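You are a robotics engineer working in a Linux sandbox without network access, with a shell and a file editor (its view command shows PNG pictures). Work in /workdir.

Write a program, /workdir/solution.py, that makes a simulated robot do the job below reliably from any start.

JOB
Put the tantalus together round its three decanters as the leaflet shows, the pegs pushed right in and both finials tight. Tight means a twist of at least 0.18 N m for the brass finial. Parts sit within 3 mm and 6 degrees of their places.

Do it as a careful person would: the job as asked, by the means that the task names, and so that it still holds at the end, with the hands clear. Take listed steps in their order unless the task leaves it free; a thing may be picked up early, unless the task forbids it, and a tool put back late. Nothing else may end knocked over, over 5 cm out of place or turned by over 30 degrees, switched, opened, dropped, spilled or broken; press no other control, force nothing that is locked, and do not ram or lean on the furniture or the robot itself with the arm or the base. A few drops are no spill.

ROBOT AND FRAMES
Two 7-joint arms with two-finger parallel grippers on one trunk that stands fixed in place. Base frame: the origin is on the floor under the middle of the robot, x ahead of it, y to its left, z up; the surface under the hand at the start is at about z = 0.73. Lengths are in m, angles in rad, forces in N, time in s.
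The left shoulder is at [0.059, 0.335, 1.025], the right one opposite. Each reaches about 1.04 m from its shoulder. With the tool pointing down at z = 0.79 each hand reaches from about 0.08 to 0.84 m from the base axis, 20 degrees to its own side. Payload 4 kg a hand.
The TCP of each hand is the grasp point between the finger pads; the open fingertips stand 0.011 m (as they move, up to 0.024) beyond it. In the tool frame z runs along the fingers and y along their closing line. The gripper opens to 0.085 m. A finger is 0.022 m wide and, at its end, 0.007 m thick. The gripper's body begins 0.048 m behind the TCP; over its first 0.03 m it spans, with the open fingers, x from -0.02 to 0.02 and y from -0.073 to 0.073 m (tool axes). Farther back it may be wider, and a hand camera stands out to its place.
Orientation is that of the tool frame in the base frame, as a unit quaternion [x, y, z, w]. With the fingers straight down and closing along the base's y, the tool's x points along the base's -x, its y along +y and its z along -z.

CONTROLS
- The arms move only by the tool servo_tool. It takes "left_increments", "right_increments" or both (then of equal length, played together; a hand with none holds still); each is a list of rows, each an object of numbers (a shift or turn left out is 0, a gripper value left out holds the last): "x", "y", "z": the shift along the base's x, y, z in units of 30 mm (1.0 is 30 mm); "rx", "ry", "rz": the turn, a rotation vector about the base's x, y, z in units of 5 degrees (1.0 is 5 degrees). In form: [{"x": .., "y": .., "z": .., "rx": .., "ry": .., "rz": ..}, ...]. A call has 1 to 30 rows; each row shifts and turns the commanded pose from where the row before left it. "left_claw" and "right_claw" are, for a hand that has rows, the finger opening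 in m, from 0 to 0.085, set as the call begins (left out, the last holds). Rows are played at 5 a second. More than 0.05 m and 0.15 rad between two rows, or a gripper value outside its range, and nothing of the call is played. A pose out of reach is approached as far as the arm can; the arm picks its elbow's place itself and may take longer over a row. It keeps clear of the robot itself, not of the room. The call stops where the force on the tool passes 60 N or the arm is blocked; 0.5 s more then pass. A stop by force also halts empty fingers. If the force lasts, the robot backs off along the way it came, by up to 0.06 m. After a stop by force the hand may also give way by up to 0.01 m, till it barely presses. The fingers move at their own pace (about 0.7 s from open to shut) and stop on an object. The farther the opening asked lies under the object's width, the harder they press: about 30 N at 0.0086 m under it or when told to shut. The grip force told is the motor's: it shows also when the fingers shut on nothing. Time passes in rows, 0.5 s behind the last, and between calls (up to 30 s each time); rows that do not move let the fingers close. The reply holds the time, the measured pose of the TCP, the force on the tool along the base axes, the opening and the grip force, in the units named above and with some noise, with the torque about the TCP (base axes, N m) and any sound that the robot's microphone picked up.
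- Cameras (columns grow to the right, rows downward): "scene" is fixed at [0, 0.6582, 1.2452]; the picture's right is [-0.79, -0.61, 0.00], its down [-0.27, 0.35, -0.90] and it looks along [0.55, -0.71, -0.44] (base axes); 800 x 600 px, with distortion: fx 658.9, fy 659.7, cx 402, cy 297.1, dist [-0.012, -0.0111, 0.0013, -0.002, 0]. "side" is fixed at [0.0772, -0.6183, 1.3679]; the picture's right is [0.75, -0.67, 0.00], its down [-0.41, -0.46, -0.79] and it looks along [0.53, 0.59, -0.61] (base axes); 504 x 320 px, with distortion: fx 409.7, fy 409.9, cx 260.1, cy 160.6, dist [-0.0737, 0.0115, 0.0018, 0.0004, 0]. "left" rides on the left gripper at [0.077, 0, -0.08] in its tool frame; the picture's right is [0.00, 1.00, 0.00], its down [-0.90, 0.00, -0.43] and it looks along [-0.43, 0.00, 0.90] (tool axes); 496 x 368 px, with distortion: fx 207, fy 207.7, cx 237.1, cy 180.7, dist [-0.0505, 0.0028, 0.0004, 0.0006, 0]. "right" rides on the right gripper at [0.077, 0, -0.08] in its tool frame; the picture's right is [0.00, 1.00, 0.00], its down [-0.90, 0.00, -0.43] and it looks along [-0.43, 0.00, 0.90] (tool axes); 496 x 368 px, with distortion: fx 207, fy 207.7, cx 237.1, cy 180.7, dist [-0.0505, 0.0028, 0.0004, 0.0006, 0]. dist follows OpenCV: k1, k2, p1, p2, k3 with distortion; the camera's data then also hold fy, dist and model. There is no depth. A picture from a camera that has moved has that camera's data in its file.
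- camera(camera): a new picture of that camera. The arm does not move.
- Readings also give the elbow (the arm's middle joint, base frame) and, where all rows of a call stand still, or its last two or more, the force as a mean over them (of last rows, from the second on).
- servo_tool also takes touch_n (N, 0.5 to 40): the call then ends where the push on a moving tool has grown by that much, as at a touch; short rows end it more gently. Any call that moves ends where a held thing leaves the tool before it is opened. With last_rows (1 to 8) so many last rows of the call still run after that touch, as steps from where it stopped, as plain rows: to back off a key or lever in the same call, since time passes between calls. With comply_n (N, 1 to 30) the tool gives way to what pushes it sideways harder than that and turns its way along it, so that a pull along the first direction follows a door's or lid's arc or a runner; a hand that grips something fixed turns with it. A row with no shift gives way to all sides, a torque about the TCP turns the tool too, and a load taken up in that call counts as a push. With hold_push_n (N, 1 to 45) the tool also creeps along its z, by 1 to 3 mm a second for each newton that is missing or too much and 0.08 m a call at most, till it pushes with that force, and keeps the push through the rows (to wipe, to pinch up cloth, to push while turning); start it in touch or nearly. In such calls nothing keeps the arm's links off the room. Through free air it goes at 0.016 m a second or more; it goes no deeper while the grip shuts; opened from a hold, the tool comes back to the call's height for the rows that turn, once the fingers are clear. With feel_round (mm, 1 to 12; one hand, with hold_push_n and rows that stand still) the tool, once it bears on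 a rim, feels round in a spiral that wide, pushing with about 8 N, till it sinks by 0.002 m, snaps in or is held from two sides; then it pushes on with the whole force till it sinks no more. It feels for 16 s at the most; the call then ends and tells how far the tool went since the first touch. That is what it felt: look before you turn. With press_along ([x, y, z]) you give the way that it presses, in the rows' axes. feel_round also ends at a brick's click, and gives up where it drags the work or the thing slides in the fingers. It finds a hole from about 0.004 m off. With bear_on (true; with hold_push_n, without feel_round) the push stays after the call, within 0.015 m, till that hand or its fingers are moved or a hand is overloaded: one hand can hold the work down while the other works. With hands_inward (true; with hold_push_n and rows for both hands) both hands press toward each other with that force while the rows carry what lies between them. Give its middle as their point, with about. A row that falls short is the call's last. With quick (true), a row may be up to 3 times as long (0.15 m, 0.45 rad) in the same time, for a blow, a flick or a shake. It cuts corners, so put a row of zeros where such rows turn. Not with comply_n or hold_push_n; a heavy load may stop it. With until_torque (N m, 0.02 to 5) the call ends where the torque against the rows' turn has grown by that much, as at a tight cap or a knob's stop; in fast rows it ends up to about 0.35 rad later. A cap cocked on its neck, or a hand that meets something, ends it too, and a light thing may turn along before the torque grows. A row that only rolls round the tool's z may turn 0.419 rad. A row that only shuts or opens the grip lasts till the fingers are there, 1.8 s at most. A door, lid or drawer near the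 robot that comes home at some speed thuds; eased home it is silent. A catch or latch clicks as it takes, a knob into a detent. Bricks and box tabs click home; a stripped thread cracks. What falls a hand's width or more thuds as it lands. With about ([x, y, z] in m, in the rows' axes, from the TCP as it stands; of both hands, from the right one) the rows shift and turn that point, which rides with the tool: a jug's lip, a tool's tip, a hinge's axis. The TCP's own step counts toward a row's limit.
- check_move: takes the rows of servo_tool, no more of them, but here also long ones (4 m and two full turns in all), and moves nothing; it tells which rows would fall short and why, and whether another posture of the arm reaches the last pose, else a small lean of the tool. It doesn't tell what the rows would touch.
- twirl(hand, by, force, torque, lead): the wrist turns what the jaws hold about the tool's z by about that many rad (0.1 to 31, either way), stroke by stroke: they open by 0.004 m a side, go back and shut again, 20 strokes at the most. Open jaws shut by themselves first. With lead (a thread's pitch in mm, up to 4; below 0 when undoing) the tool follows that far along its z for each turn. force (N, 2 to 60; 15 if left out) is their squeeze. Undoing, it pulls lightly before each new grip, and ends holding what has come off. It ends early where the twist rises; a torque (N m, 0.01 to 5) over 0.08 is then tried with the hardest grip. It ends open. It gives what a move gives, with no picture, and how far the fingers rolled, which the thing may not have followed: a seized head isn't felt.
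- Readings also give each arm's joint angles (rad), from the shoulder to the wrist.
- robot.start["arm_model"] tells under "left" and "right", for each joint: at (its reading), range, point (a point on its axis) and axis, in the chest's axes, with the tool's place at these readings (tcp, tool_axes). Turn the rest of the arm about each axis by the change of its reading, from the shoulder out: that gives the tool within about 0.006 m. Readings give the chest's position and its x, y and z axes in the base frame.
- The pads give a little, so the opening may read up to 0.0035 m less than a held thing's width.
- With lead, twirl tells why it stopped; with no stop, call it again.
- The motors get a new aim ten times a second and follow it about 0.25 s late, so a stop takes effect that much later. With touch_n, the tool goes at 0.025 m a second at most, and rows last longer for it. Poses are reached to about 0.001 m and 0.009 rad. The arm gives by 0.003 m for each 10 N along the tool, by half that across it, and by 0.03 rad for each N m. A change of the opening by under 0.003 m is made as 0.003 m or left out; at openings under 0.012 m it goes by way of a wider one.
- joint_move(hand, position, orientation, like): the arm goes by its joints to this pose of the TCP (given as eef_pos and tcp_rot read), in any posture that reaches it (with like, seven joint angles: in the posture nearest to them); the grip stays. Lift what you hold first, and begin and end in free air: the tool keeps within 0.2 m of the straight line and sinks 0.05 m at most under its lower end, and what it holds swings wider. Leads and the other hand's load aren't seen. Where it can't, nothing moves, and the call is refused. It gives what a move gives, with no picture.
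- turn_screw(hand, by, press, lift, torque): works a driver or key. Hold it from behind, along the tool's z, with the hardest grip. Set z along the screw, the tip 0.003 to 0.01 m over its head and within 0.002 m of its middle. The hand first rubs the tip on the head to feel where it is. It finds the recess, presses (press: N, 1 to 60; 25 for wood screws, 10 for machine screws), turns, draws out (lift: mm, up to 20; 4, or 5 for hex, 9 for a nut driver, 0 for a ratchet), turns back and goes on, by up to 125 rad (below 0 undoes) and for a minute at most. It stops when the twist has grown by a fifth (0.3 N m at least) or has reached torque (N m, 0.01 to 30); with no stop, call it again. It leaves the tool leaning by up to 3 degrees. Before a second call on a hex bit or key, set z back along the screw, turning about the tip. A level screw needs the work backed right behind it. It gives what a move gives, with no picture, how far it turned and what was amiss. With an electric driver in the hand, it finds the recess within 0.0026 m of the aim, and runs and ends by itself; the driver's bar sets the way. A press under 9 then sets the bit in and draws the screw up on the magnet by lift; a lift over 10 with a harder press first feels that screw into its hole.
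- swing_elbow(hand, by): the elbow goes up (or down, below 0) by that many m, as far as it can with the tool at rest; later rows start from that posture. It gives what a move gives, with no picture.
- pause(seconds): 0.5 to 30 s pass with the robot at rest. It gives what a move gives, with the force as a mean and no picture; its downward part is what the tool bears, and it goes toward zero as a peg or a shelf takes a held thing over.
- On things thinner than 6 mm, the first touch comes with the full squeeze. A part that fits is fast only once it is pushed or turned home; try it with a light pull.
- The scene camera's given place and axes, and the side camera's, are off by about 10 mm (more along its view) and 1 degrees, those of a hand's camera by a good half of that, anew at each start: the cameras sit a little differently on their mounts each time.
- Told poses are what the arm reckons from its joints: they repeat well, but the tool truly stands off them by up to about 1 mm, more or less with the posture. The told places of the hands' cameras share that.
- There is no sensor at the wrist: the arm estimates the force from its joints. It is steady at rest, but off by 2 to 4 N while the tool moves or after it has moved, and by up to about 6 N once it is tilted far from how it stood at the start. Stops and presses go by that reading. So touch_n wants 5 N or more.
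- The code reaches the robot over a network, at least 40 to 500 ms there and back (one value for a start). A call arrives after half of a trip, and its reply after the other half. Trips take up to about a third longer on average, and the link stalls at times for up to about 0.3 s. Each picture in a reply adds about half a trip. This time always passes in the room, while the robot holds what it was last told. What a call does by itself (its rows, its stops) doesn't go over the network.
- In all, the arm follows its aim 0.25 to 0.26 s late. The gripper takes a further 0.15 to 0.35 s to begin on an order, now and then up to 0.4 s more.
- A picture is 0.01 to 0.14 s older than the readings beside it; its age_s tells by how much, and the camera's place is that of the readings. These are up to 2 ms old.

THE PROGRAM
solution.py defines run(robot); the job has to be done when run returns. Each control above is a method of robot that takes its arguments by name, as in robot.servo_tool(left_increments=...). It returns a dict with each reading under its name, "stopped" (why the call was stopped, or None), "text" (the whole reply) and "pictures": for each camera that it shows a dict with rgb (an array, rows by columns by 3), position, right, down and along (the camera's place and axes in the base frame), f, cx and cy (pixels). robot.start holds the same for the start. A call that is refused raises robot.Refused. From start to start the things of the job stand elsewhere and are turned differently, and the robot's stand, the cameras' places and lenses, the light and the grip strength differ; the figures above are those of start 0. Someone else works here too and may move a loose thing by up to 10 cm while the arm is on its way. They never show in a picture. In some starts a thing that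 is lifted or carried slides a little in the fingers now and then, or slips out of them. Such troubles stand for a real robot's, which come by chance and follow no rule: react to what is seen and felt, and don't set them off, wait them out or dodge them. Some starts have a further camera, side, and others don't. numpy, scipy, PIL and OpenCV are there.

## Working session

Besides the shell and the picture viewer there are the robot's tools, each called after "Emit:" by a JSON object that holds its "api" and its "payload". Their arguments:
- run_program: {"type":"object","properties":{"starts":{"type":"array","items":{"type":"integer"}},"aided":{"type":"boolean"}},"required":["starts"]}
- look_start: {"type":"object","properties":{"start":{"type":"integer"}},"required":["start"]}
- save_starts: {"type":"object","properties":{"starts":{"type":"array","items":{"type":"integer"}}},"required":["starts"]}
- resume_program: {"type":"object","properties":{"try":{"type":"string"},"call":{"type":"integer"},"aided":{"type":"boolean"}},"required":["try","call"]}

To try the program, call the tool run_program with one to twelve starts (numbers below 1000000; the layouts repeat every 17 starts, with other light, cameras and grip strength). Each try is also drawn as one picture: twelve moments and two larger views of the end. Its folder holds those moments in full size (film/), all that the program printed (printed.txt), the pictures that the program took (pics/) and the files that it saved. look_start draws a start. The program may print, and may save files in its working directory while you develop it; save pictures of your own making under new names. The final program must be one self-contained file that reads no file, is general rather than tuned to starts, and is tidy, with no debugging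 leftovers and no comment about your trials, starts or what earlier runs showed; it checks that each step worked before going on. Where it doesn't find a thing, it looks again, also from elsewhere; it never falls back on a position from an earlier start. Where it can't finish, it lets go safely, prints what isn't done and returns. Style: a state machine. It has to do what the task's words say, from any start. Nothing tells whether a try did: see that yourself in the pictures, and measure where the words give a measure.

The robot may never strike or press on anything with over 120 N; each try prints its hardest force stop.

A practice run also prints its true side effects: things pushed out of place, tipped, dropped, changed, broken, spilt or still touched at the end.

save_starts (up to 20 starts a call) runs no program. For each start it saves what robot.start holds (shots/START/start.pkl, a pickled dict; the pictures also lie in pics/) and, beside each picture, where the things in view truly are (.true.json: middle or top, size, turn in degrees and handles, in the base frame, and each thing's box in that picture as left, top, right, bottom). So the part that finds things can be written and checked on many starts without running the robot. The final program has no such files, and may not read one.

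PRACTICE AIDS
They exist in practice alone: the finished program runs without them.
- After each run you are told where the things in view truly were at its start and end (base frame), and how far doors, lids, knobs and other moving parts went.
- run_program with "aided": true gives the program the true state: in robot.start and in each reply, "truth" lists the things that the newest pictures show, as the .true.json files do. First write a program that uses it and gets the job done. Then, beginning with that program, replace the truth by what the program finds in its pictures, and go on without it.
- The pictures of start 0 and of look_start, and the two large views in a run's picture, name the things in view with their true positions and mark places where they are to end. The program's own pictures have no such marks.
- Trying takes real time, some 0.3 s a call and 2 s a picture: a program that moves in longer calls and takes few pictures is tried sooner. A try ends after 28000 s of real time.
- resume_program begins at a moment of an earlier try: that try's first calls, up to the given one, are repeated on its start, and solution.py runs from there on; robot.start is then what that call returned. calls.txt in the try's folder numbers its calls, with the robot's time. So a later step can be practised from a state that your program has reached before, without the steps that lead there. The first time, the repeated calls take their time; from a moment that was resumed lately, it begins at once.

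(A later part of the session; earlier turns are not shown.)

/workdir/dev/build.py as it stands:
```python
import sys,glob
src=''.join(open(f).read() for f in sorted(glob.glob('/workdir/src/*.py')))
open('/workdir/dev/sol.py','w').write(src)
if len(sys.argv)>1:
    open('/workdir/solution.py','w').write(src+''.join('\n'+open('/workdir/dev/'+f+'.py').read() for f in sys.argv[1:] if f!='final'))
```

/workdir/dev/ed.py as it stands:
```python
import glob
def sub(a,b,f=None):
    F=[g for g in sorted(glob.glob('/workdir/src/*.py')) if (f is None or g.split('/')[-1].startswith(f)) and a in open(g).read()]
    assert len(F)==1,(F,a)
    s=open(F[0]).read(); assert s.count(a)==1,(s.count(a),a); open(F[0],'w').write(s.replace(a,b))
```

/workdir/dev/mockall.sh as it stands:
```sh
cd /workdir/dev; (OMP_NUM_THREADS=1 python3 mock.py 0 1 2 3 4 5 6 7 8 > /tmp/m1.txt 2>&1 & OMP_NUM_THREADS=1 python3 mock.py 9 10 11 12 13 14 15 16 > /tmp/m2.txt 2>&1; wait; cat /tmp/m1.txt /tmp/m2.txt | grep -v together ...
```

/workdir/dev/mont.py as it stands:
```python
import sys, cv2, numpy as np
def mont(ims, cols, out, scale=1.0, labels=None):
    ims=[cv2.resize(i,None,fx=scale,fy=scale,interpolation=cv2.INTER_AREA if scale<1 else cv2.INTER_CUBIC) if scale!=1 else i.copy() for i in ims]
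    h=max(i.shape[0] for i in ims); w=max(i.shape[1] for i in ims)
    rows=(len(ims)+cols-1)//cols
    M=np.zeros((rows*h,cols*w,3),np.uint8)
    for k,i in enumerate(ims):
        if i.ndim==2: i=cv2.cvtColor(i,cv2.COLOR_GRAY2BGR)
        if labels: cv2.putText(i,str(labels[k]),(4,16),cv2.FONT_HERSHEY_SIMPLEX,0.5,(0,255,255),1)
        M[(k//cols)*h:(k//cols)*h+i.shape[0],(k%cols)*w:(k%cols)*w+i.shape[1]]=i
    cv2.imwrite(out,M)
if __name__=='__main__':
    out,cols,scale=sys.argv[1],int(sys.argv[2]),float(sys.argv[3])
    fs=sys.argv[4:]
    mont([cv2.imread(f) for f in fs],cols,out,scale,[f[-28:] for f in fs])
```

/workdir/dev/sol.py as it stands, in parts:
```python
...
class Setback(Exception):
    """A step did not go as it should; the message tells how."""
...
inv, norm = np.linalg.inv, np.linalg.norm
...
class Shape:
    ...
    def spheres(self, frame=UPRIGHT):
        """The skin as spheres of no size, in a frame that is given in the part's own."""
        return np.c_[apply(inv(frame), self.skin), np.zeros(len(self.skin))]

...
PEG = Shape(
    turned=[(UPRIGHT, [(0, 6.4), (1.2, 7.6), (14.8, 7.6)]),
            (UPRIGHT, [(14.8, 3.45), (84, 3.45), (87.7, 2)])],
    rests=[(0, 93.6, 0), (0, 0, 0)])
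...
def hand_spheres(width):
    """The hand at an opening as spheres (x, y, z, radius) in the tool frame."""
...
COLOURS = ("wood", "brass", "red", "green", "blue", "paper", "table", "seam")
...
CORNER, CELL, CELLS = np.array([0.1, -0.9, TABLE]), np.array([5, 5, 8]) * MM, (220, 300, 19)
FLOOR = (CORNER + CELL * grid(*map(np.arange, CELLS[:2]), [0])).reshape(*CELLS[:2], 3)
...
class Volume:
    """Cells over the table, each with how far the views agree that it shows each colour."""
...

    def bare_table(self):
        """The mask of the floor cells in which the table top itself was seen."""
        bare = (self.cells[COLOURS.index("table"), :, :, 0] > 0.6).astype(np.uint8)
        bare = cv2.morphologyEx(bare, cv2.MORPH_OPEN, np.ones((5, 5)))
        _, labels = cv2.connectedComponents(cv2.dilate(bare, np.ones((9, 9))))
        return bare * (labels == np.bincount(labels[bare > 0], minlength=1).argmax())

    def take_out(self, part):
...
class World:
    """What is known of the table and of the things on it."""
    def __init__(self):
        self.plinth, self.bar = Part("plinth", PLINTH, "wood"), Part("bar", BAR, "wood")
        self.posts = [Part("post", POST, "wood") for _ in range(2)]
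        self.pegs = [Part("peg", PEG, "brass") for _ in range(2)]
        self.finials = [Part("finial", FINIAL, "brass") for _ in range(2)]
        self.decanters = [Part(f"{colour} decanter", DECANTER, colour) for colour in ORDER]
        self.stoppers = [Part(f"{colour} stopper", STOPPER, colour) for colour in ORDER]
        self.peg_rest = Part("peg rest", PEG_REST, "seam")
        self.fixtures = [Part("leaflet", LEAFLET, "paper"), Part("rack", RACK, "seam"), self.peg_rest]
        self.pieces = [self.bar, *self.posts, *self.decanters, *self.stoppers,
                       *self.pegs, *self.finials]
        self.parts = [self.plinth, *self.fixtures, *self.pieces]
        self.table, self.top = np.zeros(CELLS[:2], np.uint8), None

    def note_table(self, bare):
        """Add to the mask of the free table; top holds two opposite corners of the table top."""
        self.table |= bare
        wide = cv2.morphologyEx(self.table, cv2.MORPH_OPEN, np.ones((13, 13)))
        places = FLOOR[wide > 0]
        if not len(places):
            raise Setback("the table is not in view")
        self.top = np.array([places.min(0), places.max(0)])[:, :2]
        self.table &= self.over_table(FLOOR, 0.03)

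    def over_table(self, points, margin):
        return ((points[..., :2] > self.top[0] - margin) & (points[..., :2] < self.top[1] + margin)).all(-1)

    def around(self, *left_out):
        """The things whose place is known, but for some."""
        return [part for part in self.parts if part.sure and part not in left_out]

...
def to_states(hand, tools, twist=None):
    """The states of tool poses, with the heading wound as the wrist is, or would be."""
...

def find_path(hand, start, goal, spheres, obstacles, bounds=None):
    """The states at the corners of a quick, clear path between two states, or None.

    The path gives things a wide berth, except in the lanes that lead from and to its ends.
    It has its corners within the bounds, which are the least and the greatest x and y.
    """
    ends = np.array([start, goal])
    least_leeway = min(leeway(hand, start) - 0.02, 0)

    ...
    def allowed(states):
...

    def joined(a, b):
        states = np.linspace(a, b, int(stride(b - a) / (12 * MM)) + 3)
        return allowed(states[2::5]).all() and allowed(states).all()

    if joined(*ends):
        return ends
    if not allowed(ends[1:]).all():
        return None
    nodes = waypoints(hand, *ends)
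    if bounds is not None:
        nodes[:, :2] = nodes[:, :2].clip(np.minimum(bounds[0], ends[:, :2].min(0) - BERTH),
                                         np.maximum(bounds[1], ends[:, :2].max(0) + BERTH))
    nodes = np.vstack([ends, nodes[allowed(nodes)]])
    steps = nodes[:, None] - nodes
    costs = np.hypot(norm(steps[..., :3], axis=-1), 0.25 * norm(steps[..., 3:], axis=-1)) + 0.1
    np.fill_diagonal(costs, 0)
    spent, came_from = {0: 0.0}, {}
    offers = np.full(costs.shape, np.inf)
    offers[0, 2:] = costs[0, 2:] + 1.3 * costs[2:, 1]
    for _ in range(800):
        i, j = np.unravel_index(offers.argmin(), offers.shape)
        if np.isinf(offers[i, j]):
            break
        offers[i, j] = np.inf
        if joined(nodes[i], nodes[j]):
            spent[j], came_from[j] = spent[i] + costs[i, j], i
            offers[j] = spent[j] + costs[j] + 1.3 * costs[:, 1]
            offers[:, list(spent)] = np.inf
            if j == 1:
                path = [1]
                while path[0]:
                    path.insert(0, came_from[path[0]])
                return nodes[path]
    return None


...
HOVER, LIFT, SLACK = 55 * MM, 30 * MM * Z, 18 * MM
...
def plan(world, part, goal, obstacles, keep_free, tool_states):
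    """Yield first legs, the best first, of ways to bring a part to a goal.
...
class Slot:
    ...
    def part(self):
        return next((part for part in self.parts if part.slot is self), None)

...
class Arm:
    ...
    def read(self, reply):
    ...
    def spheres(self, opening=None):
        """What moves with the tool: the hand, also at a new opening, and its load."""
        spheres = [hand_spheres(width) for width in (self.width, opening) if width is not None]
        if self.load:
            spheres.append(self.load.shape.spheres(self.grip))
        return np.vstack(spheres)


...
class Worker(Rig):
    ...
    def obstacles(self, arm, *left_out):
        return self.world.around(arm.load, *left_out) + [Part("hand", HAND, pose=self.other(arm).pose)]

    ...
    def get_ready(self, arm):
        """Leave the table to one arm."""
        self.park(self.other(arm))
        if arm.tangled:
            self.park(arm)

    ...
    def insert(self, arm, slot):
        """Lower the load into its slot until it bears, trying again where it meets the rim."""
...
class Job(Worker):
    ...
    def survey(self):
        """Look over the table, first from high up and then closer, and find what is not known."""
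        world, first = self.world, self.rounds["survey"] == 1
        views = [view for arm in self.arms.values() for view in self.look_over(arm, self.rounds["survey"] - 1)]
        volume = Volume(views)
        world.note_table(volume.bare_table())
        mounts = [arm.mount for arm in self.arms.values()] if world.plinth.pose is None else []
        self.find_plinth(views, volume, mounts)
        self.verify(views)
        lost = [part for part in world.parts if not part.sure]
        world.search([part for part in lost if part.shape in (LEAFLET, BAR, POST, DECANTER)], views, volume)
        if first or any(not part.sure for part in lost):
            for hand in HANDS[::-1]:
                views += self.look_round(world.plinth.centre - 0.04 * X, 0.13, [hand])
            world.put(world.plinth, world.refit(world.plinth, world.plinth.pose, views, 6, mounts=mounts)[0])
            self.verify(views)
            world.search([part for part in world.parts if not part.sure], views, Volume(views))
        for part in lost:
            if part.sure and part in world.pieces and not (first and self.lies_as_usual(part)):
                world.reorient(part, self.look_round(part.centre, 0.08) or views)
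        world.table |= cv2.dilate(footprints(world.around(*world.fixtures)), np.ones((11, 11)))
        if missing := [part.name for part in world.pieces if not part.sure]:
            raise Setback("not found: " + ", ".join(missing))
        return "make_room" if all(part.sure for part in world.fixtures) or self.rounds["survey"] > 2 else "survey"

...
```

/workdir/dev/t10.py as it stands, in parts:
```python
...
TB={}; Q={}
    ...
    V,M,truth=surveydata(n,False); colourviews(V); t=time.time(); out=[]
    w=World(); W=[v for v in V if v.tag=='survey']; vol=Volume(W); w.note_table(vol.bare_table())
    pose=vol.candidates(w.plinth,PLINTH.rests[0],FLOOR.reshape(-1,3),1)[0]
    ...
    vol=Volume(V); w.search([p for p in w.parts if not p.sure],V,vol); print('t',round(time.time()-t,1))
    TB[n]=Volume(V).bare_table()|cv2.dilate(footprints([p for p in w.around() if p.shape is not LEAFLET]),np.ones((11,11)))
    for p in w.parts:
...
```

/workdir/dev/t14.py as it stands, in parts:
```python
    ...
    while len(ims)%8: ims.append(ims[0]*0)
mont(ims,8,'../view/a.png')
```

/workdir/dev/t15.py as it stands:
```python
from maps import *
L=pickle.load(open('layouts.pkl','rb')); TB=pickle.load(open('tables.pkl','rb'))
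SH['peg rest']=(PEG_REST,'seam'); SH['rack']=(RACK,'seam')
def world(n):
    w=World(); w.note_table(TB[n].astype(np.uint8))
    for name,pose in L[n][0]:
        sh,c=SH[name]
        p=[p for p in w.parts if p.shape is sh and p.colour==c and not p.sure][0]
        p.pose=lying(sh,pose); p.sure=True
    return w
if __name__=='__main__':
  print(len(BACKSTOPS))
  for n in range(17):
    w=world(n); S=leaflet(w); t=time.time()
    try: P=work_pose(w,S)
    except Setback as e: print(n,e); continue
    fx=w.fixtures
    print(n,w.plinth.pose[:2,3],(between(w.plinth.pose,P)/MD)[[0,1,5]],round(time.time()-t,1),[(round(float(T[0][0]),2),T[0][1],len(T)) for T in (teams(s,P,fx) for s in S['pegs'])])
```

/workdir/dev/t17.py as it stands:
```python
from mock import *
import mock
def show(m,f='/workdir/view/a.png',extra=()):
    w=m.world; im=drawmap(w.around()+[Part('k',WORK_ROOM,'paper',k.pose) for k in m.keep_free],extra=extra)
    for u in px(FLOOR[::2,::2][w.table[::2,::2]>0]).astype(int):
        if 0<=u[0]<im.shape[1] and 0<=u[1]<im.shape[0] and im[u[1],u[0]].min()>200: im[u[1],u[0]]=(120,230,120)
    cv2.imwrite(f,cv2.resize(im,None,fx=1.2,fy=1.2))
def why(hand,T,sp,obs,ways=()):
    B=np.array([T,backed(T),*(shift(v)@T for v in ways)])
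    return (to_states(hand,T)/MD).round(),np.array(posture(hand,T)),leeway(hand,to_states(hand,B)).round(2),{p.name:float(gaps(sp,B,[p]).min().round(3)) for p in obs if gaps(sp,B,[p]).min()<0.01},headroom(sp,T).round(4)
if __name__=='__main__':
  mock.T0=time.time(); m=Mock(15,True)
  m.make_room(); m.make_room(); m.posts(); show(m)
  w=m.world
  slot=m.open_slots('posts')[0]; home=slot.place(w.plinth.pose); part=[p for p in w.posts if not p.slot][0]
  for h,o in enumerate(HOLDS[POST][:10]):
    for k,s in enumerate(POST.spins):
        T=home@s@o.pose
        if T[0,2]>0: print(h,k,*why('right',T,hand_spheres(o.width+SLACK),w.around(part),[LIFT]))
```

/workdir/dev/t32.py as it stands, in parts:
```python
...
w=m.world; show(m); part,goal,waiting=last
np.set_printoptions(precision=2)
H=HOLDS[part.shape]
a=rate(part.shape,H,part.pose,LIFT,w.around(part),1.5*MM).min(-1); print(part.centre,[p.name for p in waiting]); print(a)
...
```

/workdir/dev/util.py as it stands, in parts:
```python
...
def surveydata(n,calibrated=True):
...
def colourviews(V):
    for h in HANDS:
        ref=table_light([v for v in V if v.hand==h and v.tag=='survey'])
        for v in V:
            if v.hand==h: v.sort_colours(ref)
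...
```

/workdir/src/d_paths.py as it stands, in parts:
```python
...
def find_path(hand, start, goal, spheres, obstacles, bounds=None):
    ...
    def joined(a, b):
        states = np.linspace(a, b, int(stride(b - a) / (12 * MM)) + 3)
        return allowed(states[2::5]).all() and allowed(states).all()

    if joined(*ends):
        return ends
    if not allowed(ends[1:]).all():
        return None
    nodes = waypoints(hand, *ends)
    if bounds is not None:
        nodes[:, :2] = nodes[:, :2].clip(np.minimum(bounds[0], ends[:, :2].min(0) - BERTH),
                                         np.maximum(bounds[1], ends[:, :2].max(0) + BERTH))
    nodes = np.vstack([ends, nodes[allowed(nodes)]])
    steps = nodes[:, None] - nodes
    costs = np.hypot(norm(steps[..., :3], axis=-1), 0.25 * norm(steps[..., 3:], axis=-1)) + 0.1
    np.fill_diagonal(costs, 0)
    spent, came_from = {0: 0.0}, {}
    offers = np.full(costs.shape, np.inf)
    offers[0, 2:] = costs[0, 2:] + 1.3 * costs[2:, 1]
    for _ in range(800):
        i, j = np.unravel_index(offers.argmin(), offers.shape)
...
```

```bash
cd /workdir/dev && cat > t33.py <<'E'
exec(open('t32.py').read().split("np.set_printoptions")[0])
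import sol
leg=next(plan(w,part,goal,w.around(part),m.keep_free,[a.state for a in m.arms.values()]))
arm=m.arms[leg.hand]; m.get_ready(arm); way=goal.way
take, leave = (to_states(arm.hand, tool) for tool in (leg.take, leg.leave))
hover, lifted, before = (state + np.r_[by, 0, 0, 0] for state, by in ((take, -HOVER * leg.take[:3, 2]), (take, LIFT), (leave, way)))
laden = np.vstack([hand_spheres(leg.width), part.shape.spheres(inv(part.pose) @ leg.take)])
src=open('sol.py').read(); src=src[src.index('def find_path'):]; src=src[:src.index('\n\n\n')]
src=src.replace("    return None\n","    return None\n").replace("            if j == 1:","            LOG.append(nodes[j])\n            if j == 1:").replace("    for _ in range(800):","    print(len(nodes),end_gaps,least_leeway)\n    for _ in range(NIT):")
src=src.replace("            break\n","            print('exhausted',_); break\n")
for NIT in (800,8000):
    LOG=[]; exec(src)
    if part.shape is PEG: r=find_path(arm.hand,arm.state,hover,arm.spheres(leg.width+SLACK),m.obstacles(arm)); print((arm.state/MD).round(),(hover/MD).round())
    else: r=find_path(arm.hand, lifted, before, laden, m.obstacles(arm, part))
    print(NIT,len(LOG),None if r is None else (r/MD).round())
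E
for n in 2 9; do OMP_NUM_THREADS=1 python3 t33.py $n 2>&1 | cut -c1-200 | head -28; done
```

```text
the hands don't get at the green decanter
370 [0.02 0.01] 0
800 81 None
370 [0.02 0.01] 0
8000 193 [[ 811.  117.  895.    0.  -30.   15.]
 [ 636.   48. 1153.   -0.  -30.   24.]
 [ 603.  -93. 1091.   -0.  -30.   24.]
 [ 603.  -93.  911.   -0.  -30.   34.]]
the hands don't get at the peg
432 [0.02 0.02] 0
[653. 150. 817.  25.  -2. 174.] [317. -38. 812.   0. -20.   0.]
800 8 None
432 [0.02 0.02] 0
[653. 150. 817.  25.  -2. 174.] [317. -38. 812.   0. -20.   0.]
8000 10 [[653. 150. 817.  25.  -2. 174.]
 [660. 192. 907.  25.  -2. 174.]
 [481. 204. 937.  13. -11.  87.]
 [317. -38. 812.   0. -20.   0.]]
```

```bash
cd /workdir/dev && python3 - <<'E'
from ed import sub
sub("""    spent, came_from = {0: 0.0}, {}
    offers = np.full(costs.shape, np.inf)
    offers[0, 2:] = costs[0, 2:] + 1.3 * costs[2:, 1]
    for _ in range(800):
        i, j = np.unravel_index(offers.argmin(), offers.shape)
        if np.isinf(offers[i, j]):
            break
""","""
    def hops(k):
        fine = np.ones(len(nodes), bool)
        for share in (0.1, 0.5, 0.9, 0.25, 0.75, 0.04, 0.96, 0.17, 0.38, 0.62, 0.83):
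            fine[fine] = allowed(nodes[k] + share * (nodes[fine] - nodes[k]))
        return np.where(fine, costs[k], np.inf)

    spent, came_from, to_go = {0: 0.0}, {}, 1.3 * (costs + hops(1)).min(1)
    offers = np.full(costs.shape, np.inf)
    offers[0, 2:] = (hops(0) + to_go)[2:]
    for _ in range(400):
        i, j = np.unravel_index(offers.argmin(), offers.shape)
        if np.isinf(offers[i, j]) or len(spent) > 40:
            break
""")
sub("""            offers[j] = spent[j] + costs[j] + 1.3 * costs[:, 1]
            offers[:, list(spent)] = np.inf
            if j == 1:
                path = [1]
                while path[0]:
                    path.insert(0, came_from[path[0]])
                return nodes[path]
""","""            if j == 1:
                path = [1]
                while path[0]:
                    path.insert(0, came_from[path[0]])
                return nodes[path]
            offers[j] = spent[j] + hops(j) + to_go
            offers[:, list(spent)] = np.inf
""")
E
cd .. && python3 dev/build.py hook && bash dev/mockall.sh
```

```text
Still running in the background as job /tmp/bash_jobs.1000/67b4d2020860 (pid 7325).
```

```bash
cat /tmp/m1.txt /tmp/m2.txt | grep -v together | cut -c1-220 | head -40; ps aux | grep mock | head -5; free -m
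```

```text
== 0: sim 948 s, calls 224, cpu 81, leeway 0.01 barR* posR posR* posR stoR* stoR* pegL pegL decL decR decL stoR stoR stoL barR finL finR {}
decanters: the hands don't get at the green decanter
decanters: the hands don't get at the green decanter
== 1: sim 1031 s, calls 246, cpu 241, leeway 0.06 barR* posR posR stoR* finR* pegL stoL* pegL decL decL decR* decR stoR stoR stoR barR finR* finL finR {'decanters': 2}
decanters: the hands don't get at the green decanter
== 2: sim 1014 s, calls 246, cpu 169, leeway -0.08 barR* posR posR* posL decR* pegL stoR* finR* pegL decR decR decR* decR stoR stoR stoR barR finR* finR finR {'decanters': 1}
== 3: sim 963 s, calls 223, cpu 52, leeway 0.09 barR* posR posR* posL decR* pegR pegL decR decR decR stoR stoL stoL barR finR finL* finR {}
== 4: sim 987 s, calls 230, cpu 88, leeway -0.01 barR* posR posR* posR pegL finR* pegL decL decL decL stoL stoR stoR barR finR* finL finR {}
== 5: sim 951 s, calls 222, cpu 47, leeway 0.03 barR* posR* posR posR stoR* stoR* pegL pegL decL decR decL stoR stoR stoR barR finL finR {}
decanters: the hands don't get at the green decanter
decanters: the hands don't get at the green decanter
== 6: sim 1009 s, calls 240, cpu 159, leeway 0.02 barR* posR posR* posR stoR* pegL pegL decL decR decR* decR stoR stoR stoR barR finR* finL finR {'decanters': 2}
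decanters: the hands don't get at the green decanter
== 7: sim 890 s, calls 208, cpu 116, leeway -0.36 barR* posR posR* posR pegL pegL decL decR decR stoR stoR stoR barR finL finR {'decanters': 1}
== 8: sim 964 s, calls 228, cpu 78, leeway 0.06 barR* posR posR* posR stoR* stoL* pegL pegL decR decR decL* decL stoR stoR stoR barR finL finR {}
== 9: sim 967 s, calls 224, cpu 61, leeway -0.09 barR* posR posR* posL stoR* stoR* pegR pegL decL decL decL stoR stoR stoR barR finL finR {}
decanters: the hands don't get at the blue decanter
== 10: sim 942 s, calls 221, cpu 132, leeway -0.26 barR* posR posR* posR stoR* pegR stoR* pegL decL decL decL stoR stoL stoR barR finL finR {'decanters': 1}
decanters: the hands don't get at the green decanter
== 11: sim 960 s, calls 223, cpu 170, leeway -0.01 barR* posR posR* posR pegL finR* pegL decL decL decR* decR stoR stoL stoL barR finR finR {'decanters': 1}
== 12: sim 1023 s, calls 247, cpu 59, leeway 0.01 barR* posR posR* posL decR* stoR* pegL finL* pegL decR decR decR stoR stoL stoR barR finL* finL finR* finR {}
== 13: sim 957 s, calls 224, cpu 64, leeway 0.04 barR* posR posR* posR stoR* pegR stoR* pegL decL decL decL stoR stoL stoR barR finL finR {}
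== 14: sim 1016 s, calls 237, cpu 70, leeway -0.32 barR* posR posR* posR stoR* decL* stoR* pegR finL* pegL decL decR decL stoL stoR stoR barR finL finR {}
== 15: sim 991 s, calls 234, cpu 77, leeway -0.29 barR* posR posR* posR decR* pegL finR* finR* pegL decR decR decR stoR stoR stoL barR finR finR {}
== 16: sim 956 s, calls 223, cpu 71, leeway 0.10 barR* posR posR* posR stoR* pegL pegL decL decL decL* decR stoR stoL stoL barR finL finR {}
agent     7469  0.0  0.0   4320  2672 ?        S    16:47   0:00 grep mock
               total        used        free      shared  buff/cache   available
Mem:            3984         281        3788          13          78        3703
Swap:              0           0           0
```

```bash
cd /workdir/dev && python3 - <<'E'
s=open('../src/d_paths.py').read()
i=s.index("    nodes = np.vstack([ends, nodes[allowed(nodes)]])")
s=s[:i]+'''    nodes = nodes[allowed(nodes)]
    for way in (1, -1) if end_gaps[0] <= end_gaps[1] else (-1, 1):
        path = link_up(np.vstack([ends[::way], nodes]), joined)
        if path is not None:
            return path[::way]
    return None


def link_up(nodes, joined):
    """A short chain of joined states from the first of some to the second, or None."""
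    steps = nodes[:, None] - nodes
    costs = np.hypot(norm(steps[..., :3], axis=-1), 0.25 * norm(steps[..., 3:], axis=-1)) + 0.1
    np.fill_diagonal(costs, 0)
    spent, came_from = {0: 0.0}, {}
    offers = np.full(costs.shape, np.inf)
    offers[0, 2:] = costs[0, 2:] + 1.3 * costs[2:, 1]
    for _ in range(800):
        i, j = np.unravel_index(offers.argmin(), offers.shape)
        if np.isinf(offers[i, j]):
            break
        offers[i, j] = np.inf
        if joined(nodes[i], nodes[j]):
            spent[j], came_from[j] = spent[i] + costs[i, j], i
            offers[j] = spent[j] + costs[j] + 1.3 * costs[:, 1]
            offers[:, list(spent)] = np.inf
            if j == 1:
                chain = [1]
                while chain[0]:
                    chain.insert(0, came_from[chain[0]])
                return nodes[chain]
    return None
'''
open('../src/d_paths.py','w').write(s)
E
cd .. && python3 dev/build.py hook && timeout 560 bash dev/mockall.sh
```

```text
== 0: sim 934 s, calls 222, cpu 24, leeway 0.01 barR* posR posR* posR stoR* stoR* pegL pegL decL decL decL stoR stoR stoL barR finL finR {}
== 1: sim 1000 s, calls 235, cpu 31, leeway 0.03 barR* posR posR stoR* finR* pegL stoL* pegL decL decL decL stoR stoR stoL barR finR* finL finR {}
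== 2: sim 981 s, calls 234, cpu 27, leeway -0.08 barR* posR posR* posL decR* pegL stoR* finR* pegL decR decL decR stoR stoR stoR barR finR* finR finR {}
== 3: sim 959 s, calls 223, cpu 21, leeway 0.09 barR* posR posR* posL decR* pegR pegL decR decL decL stoR stoL stoL barR finR finL* finR {}
== 4: sim 985 s, calls 229, cpu 31, leeway -0.01 barR* posR posR* posR pegL finR* pegL decL decL decL stoL stoR stoL barR finR* finL finR {}
== 5: sim 944 s, calls 221, cpu 16, leeway 0.03 barR* posR* posR posR stoR* stoR* pegL pegL decL decL decL stoR stoR stoR barR finL finR {}
== 6: sim 960 s, calls 225, cpu 18, leeway 0.11 barR* posR posR* posR stoR* pegL pegL decL decL decL stoR stoR stoR barR finR* finL finR {}
== 7: sim 876 s, calls 203, cpu 15, leeway -0.36 barR* posR posR* posR pegL pegL decL decL decL stoR stoR stoR barR finL finR {}
== 8: sim 938 s, calls 220, cpu 16, leeway 0.06 barR* posR posR* posR stoR* stoL* pegL pegL decL decL decL stoR stoR stoR barR finL finR {}
== 9: sim 952 s, calls 221, cpu 18, leeway -0.09 barR* posR posR* posL stoR* stoR* pegR pegL decL decL decL stoR stoR stoR barR finL finR {}
== 10: sim 944 s, calls 220, cpu 13, leeway -0.26 barR* posR posR* posR stoR* pegR stoR* pegL decL decL decL stoR stoL stoR barR finL finR {}
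== 11: sim 915 s, calls 211, cpu 15, leeway -0.01 barR* posR posR* posR pegL finR* pegL decL decL decR stoR stoR stoL barR finR finR {}
== 12: sim 1015 s, calls 246, cpu 16, leeway 0.01 barR* posR posR* posL decR* stoR* pegL finL* pegL decR decL decL stoL stoL stoR barR finL* finL finR* finR {}
== 13: sim 948 s, calls 223, cpu 23, leeway 0.01 barR* posR posR* posR stoR* pegR stoR* pegL decL decL decL stoR stoL stoR barR finL finR {}
== 14: sim 1012 s, calls 237, cpu 35, leeway -0.32 barR* posR posR* posR stoR* decL* stoR* pegR finR* pegL decL decL decL stoL stoR stoR barR finL finR {}
== 15: sim 965 s, calls 229, cpu 20, leeway -0.29 barR* posR posR* posR decR* pegL finR* finR* pegL decR decL decR stoR stoR stoR barR finR finR {}
== 16: sim 932 s, calls 215, cpu 23, leeway 0.10 barR* posR posR* posR stoR* pegL pegL decL decL decR stoR stoL stoL barR finL finR {}
```

```bash
cd /workdir/dev && cp -r ../src /tmp/src_021
OMP_NUM_THREADS=2 timeout 560 python3 t10.py 2>&1 | cut -c1-200 | tail -60
```

```text
0 plinth 0.95 [-0.4  0.6 -0.1] 0.1 t 17.0
1 plinth 0.9 [-0.5  0.5 -0.1] 0.1 t 17.0
2 plinth 0.91 [-0.5  0.1 -0.1] 0.2 t 17.9
    leaflet [ 5.2 -7.7  0. ] 0.3 0.73
3 plinth 0.91 [ 0.6 -0.2 -0.1] 0.1 t 17.5
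4 plinth 0.89 [-0.7  0.6 -0.1] 0.1 t 16.7
5 plinth 0.88 [-0.7  0.3 -0.1] 0.4 t 16.7
6 plinth 0.88 [ 0.1 -0.1 -0.1] 0.3 t 16.7
7 plinth 0.87 [ 0.4 -0.7 -0.1] 0.5 t 19.3
    green stopper [ 460.3 -320.8    0. ] 180.0 0.67
    MISSING blue stopper
    finial [4.  1.1 0. ] 0.0 0.61
8 plinth 0.89 [ 0.8 -0.6 -0.1] 0.5 t 17.7
    green stopper [ 0.2  0.  -0.5] 41.1 0.83
9 plinth 0.94 [-0.  -0.  -0.1] 0.1 t 17.7
    leaflet [3.3 7.4 0. ] 0.3 0.67
10 plinth 0.93 [ 0.   1.1 -0.1] 0.4 t 17.2
11 plinth 0.89 [-0.5 -0.2 -0.1] 0.4 t 17.4
12 plinth 0.76 [ 0.1 -0.8 -0.1] 0.1 t 18.7
    leaflet [ 5.5 -8.   0. ] 0.3 0.57
13 plinth 0.93 [ 0.1 -0.3 -0.1] 0.2 t 16.4
14 plinth 0.95 [ 0.4  0.5 -0.1] 0.3 t 20.3
    MISSING rack
    post [-345.7 -581.4    0. ] 61.6 0.42
    MISSING green decanter
    MISSING red decanter
    MISSING blue decanter
    blue stopper [ 218.6 -332.1    0. ] 0.0 0.5
15 plinth 0.93 [-0.1 -0.6 -0.1] 0.4 t 17.5
16 plinth 0.92 [-0.7 -0.  -0.1] 0.0 t 16.5
plinth [0.81, 0.85, 0.86, 0.87] 0.9
leaflet [0.57, 0.6, 0.62, 0.62] 0.7
rack [0.51, 0.58, 0.63, 0.63] 0.655
rest [0.33, 0.4, 0.44, 0.44] 0.5
bar [0.59, 0.65, 0.68, 0.74] 0.84
post [0.42, 0.79, 0.81, 0.81] 0.89
decanter [0.68, 0.68, 0.7, 0.71] 0.78
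stopper [0.5, 0.63, 0.65, 0.66] 0.805
peg [0.66, 0.71, 0.74, 0.74] 0.855
finial [0.61, 0.62, 0.67, 0.67] 0.78
```

```bash
cd /workdir/dev && sed -n 1,200p util.py | grep -n "def surveydata" -A16; cat > t34.py <<'E'
from util import *
ims=[]
for n in (7,14):
    V,M,truth=surveydata(n,False); colourviews(V)
    w=World(); W=[v for v in V if v.tag=='survey']; vol=Volume(W); b=vol.bare_table(); w.note_table(b)
    print(n,len(V),len(W),w.top.round(2).tolist(),[(t['name'],np.round(t['centre'],2).tolist()) for t in truth if 'stopper' in t['name'] or 'decanter' in t['name']])
    t=vol.cells[COLOURS.index('table'),:,:,0].astype(np.float32)
    im=np.dstack([t*255,t*255,b*255]).astype(np.uint8)[::-1,::-1]; ims.append(cv2.resize(im,None,fx=2,fy=2))
cv2.imwrite('../view/a.png',np.hstack(ims))
E
python3 t34.py
```

```text
89:def surveydata(n,calibrated=True):
90-    S=pickle.load(open(surveyrun(n)+'/shots.pkl','rb'))
91-    M={h:np.eye(4) for h in HANDS}
92-    if calibrated: M=pickle.load(open('/workdir/dev/mounts.pkl','rb'))[n]
93-    V=[]
94-    for s in S:
95-        v=View(s,M[s['cam']],camera_pose(s)@inv(s['camt']),s['r_'+s['cam']+'_width']); v.tag=s['tag']; v.hand=s['cam']; V.append(v)
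96-    T={}
97-    for s in S:
98-        for t in s['truth']:
99-            if t['name'] in SH: T[(t['name'],tuple(t['centre']))]=t
100-    parts=[truepart(t) for t in T.values()]
101-    pegs=[p.centre for p in parts if p.shape is PEG]; mid=np.mean(pegs,0)*(1,1,0)+Z*TABLE
102-    for name,sh,off in (('peg rest',PEG_REST,(0.003,0,0)),('rack',RACK,(-0.022,0.215,0))):
103-        p=Part(name,sh,'seam'); p.pose=shift(mid+off); parts.append(p)
104-    return V,M,parts
105-def named(parts,name): return [p for p in parts if name in p.name]Traceback (most recent call last):
  File "/workdir/dev/t34.py", line 6, in <module>
    print(n,len(V),len(W),w.top.round(2).tolist(),[(t['name'],np.round(t['centre'],2).tolist()) for t in truth if 'stopper' in t['name'] or 'decanter' in t['name']])
                                                                                                                               ~^^^^^^^^
TypeError: 'Part' object is not subscriptable
```

View /workdir/view/a.png

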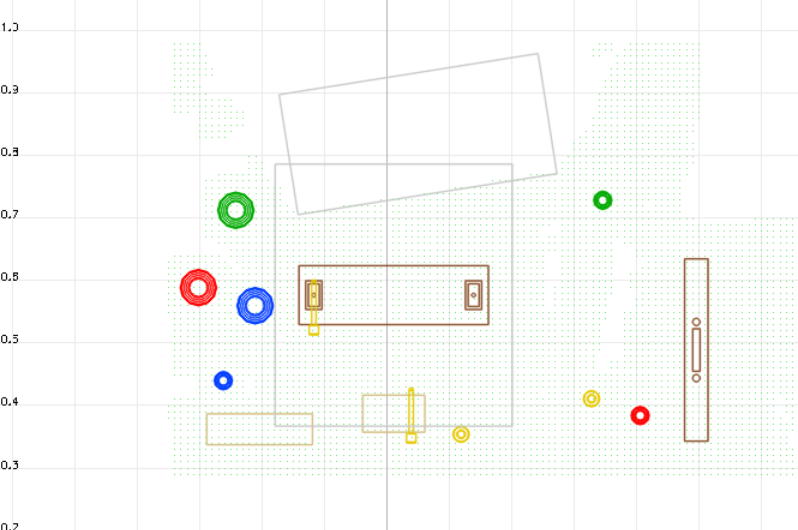

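```bash
cd /workdir/dev && sed -i "s/\[(t\['name'\].*if 'stopper'.*\])$/[(t.name,t.centre.round(2).tolist()) for t in truth if 'stopper' in t.name or 'decanter' in t.name])/" t34.py && python3 t34.py
```

```text
7 20 12 [[0.34, -0.9], [1.01, 0.17]] [('green decanter', [0.75, 0.21, 0.8]), ('green stopper', [0.37, 0.27, 0.76]), ('red decanter', [0.5, 0.2, 0.8]), ('red stopper', [0.36, 0.18, 0.76]), ('blue decanter', [0.62, 0.18, 0.8]), ('blue stopper', [0.44, 0.28, 0.76])]
14 20 12 [[0.3, -0.9], [0.92, 0.16]] [('green decanter', [0.66, 0.33, 0.8]), ('green stopper', [0.42, 0.11, 0.76]), ('red decanter', [0.47, 0.25, 0.8]), ('red stopper', [0.44, 0.18, 0.76]), ('blue decanter', [0.53, 0.35, 0.8]), ('blue stopper', [0.55, 0.27, 0.76])]
```

View /workdir/view/a.png

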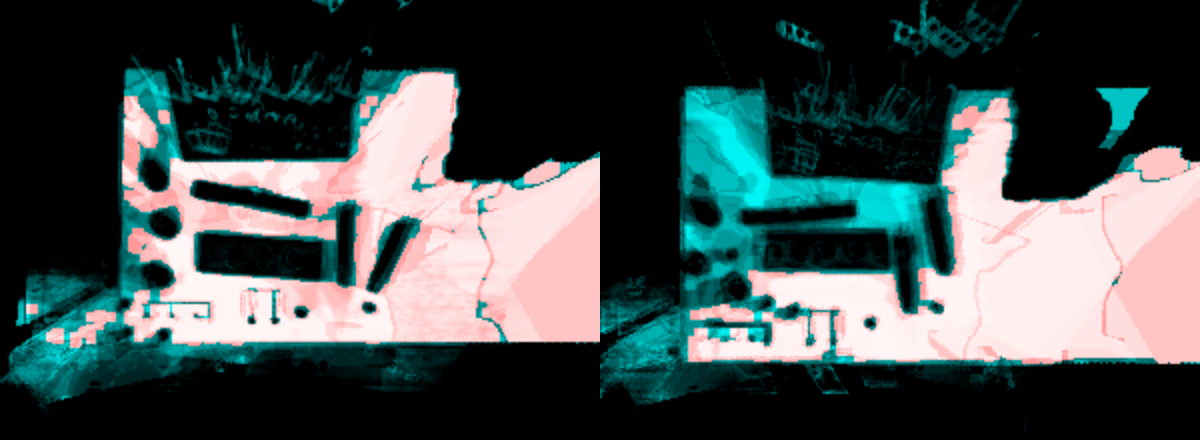

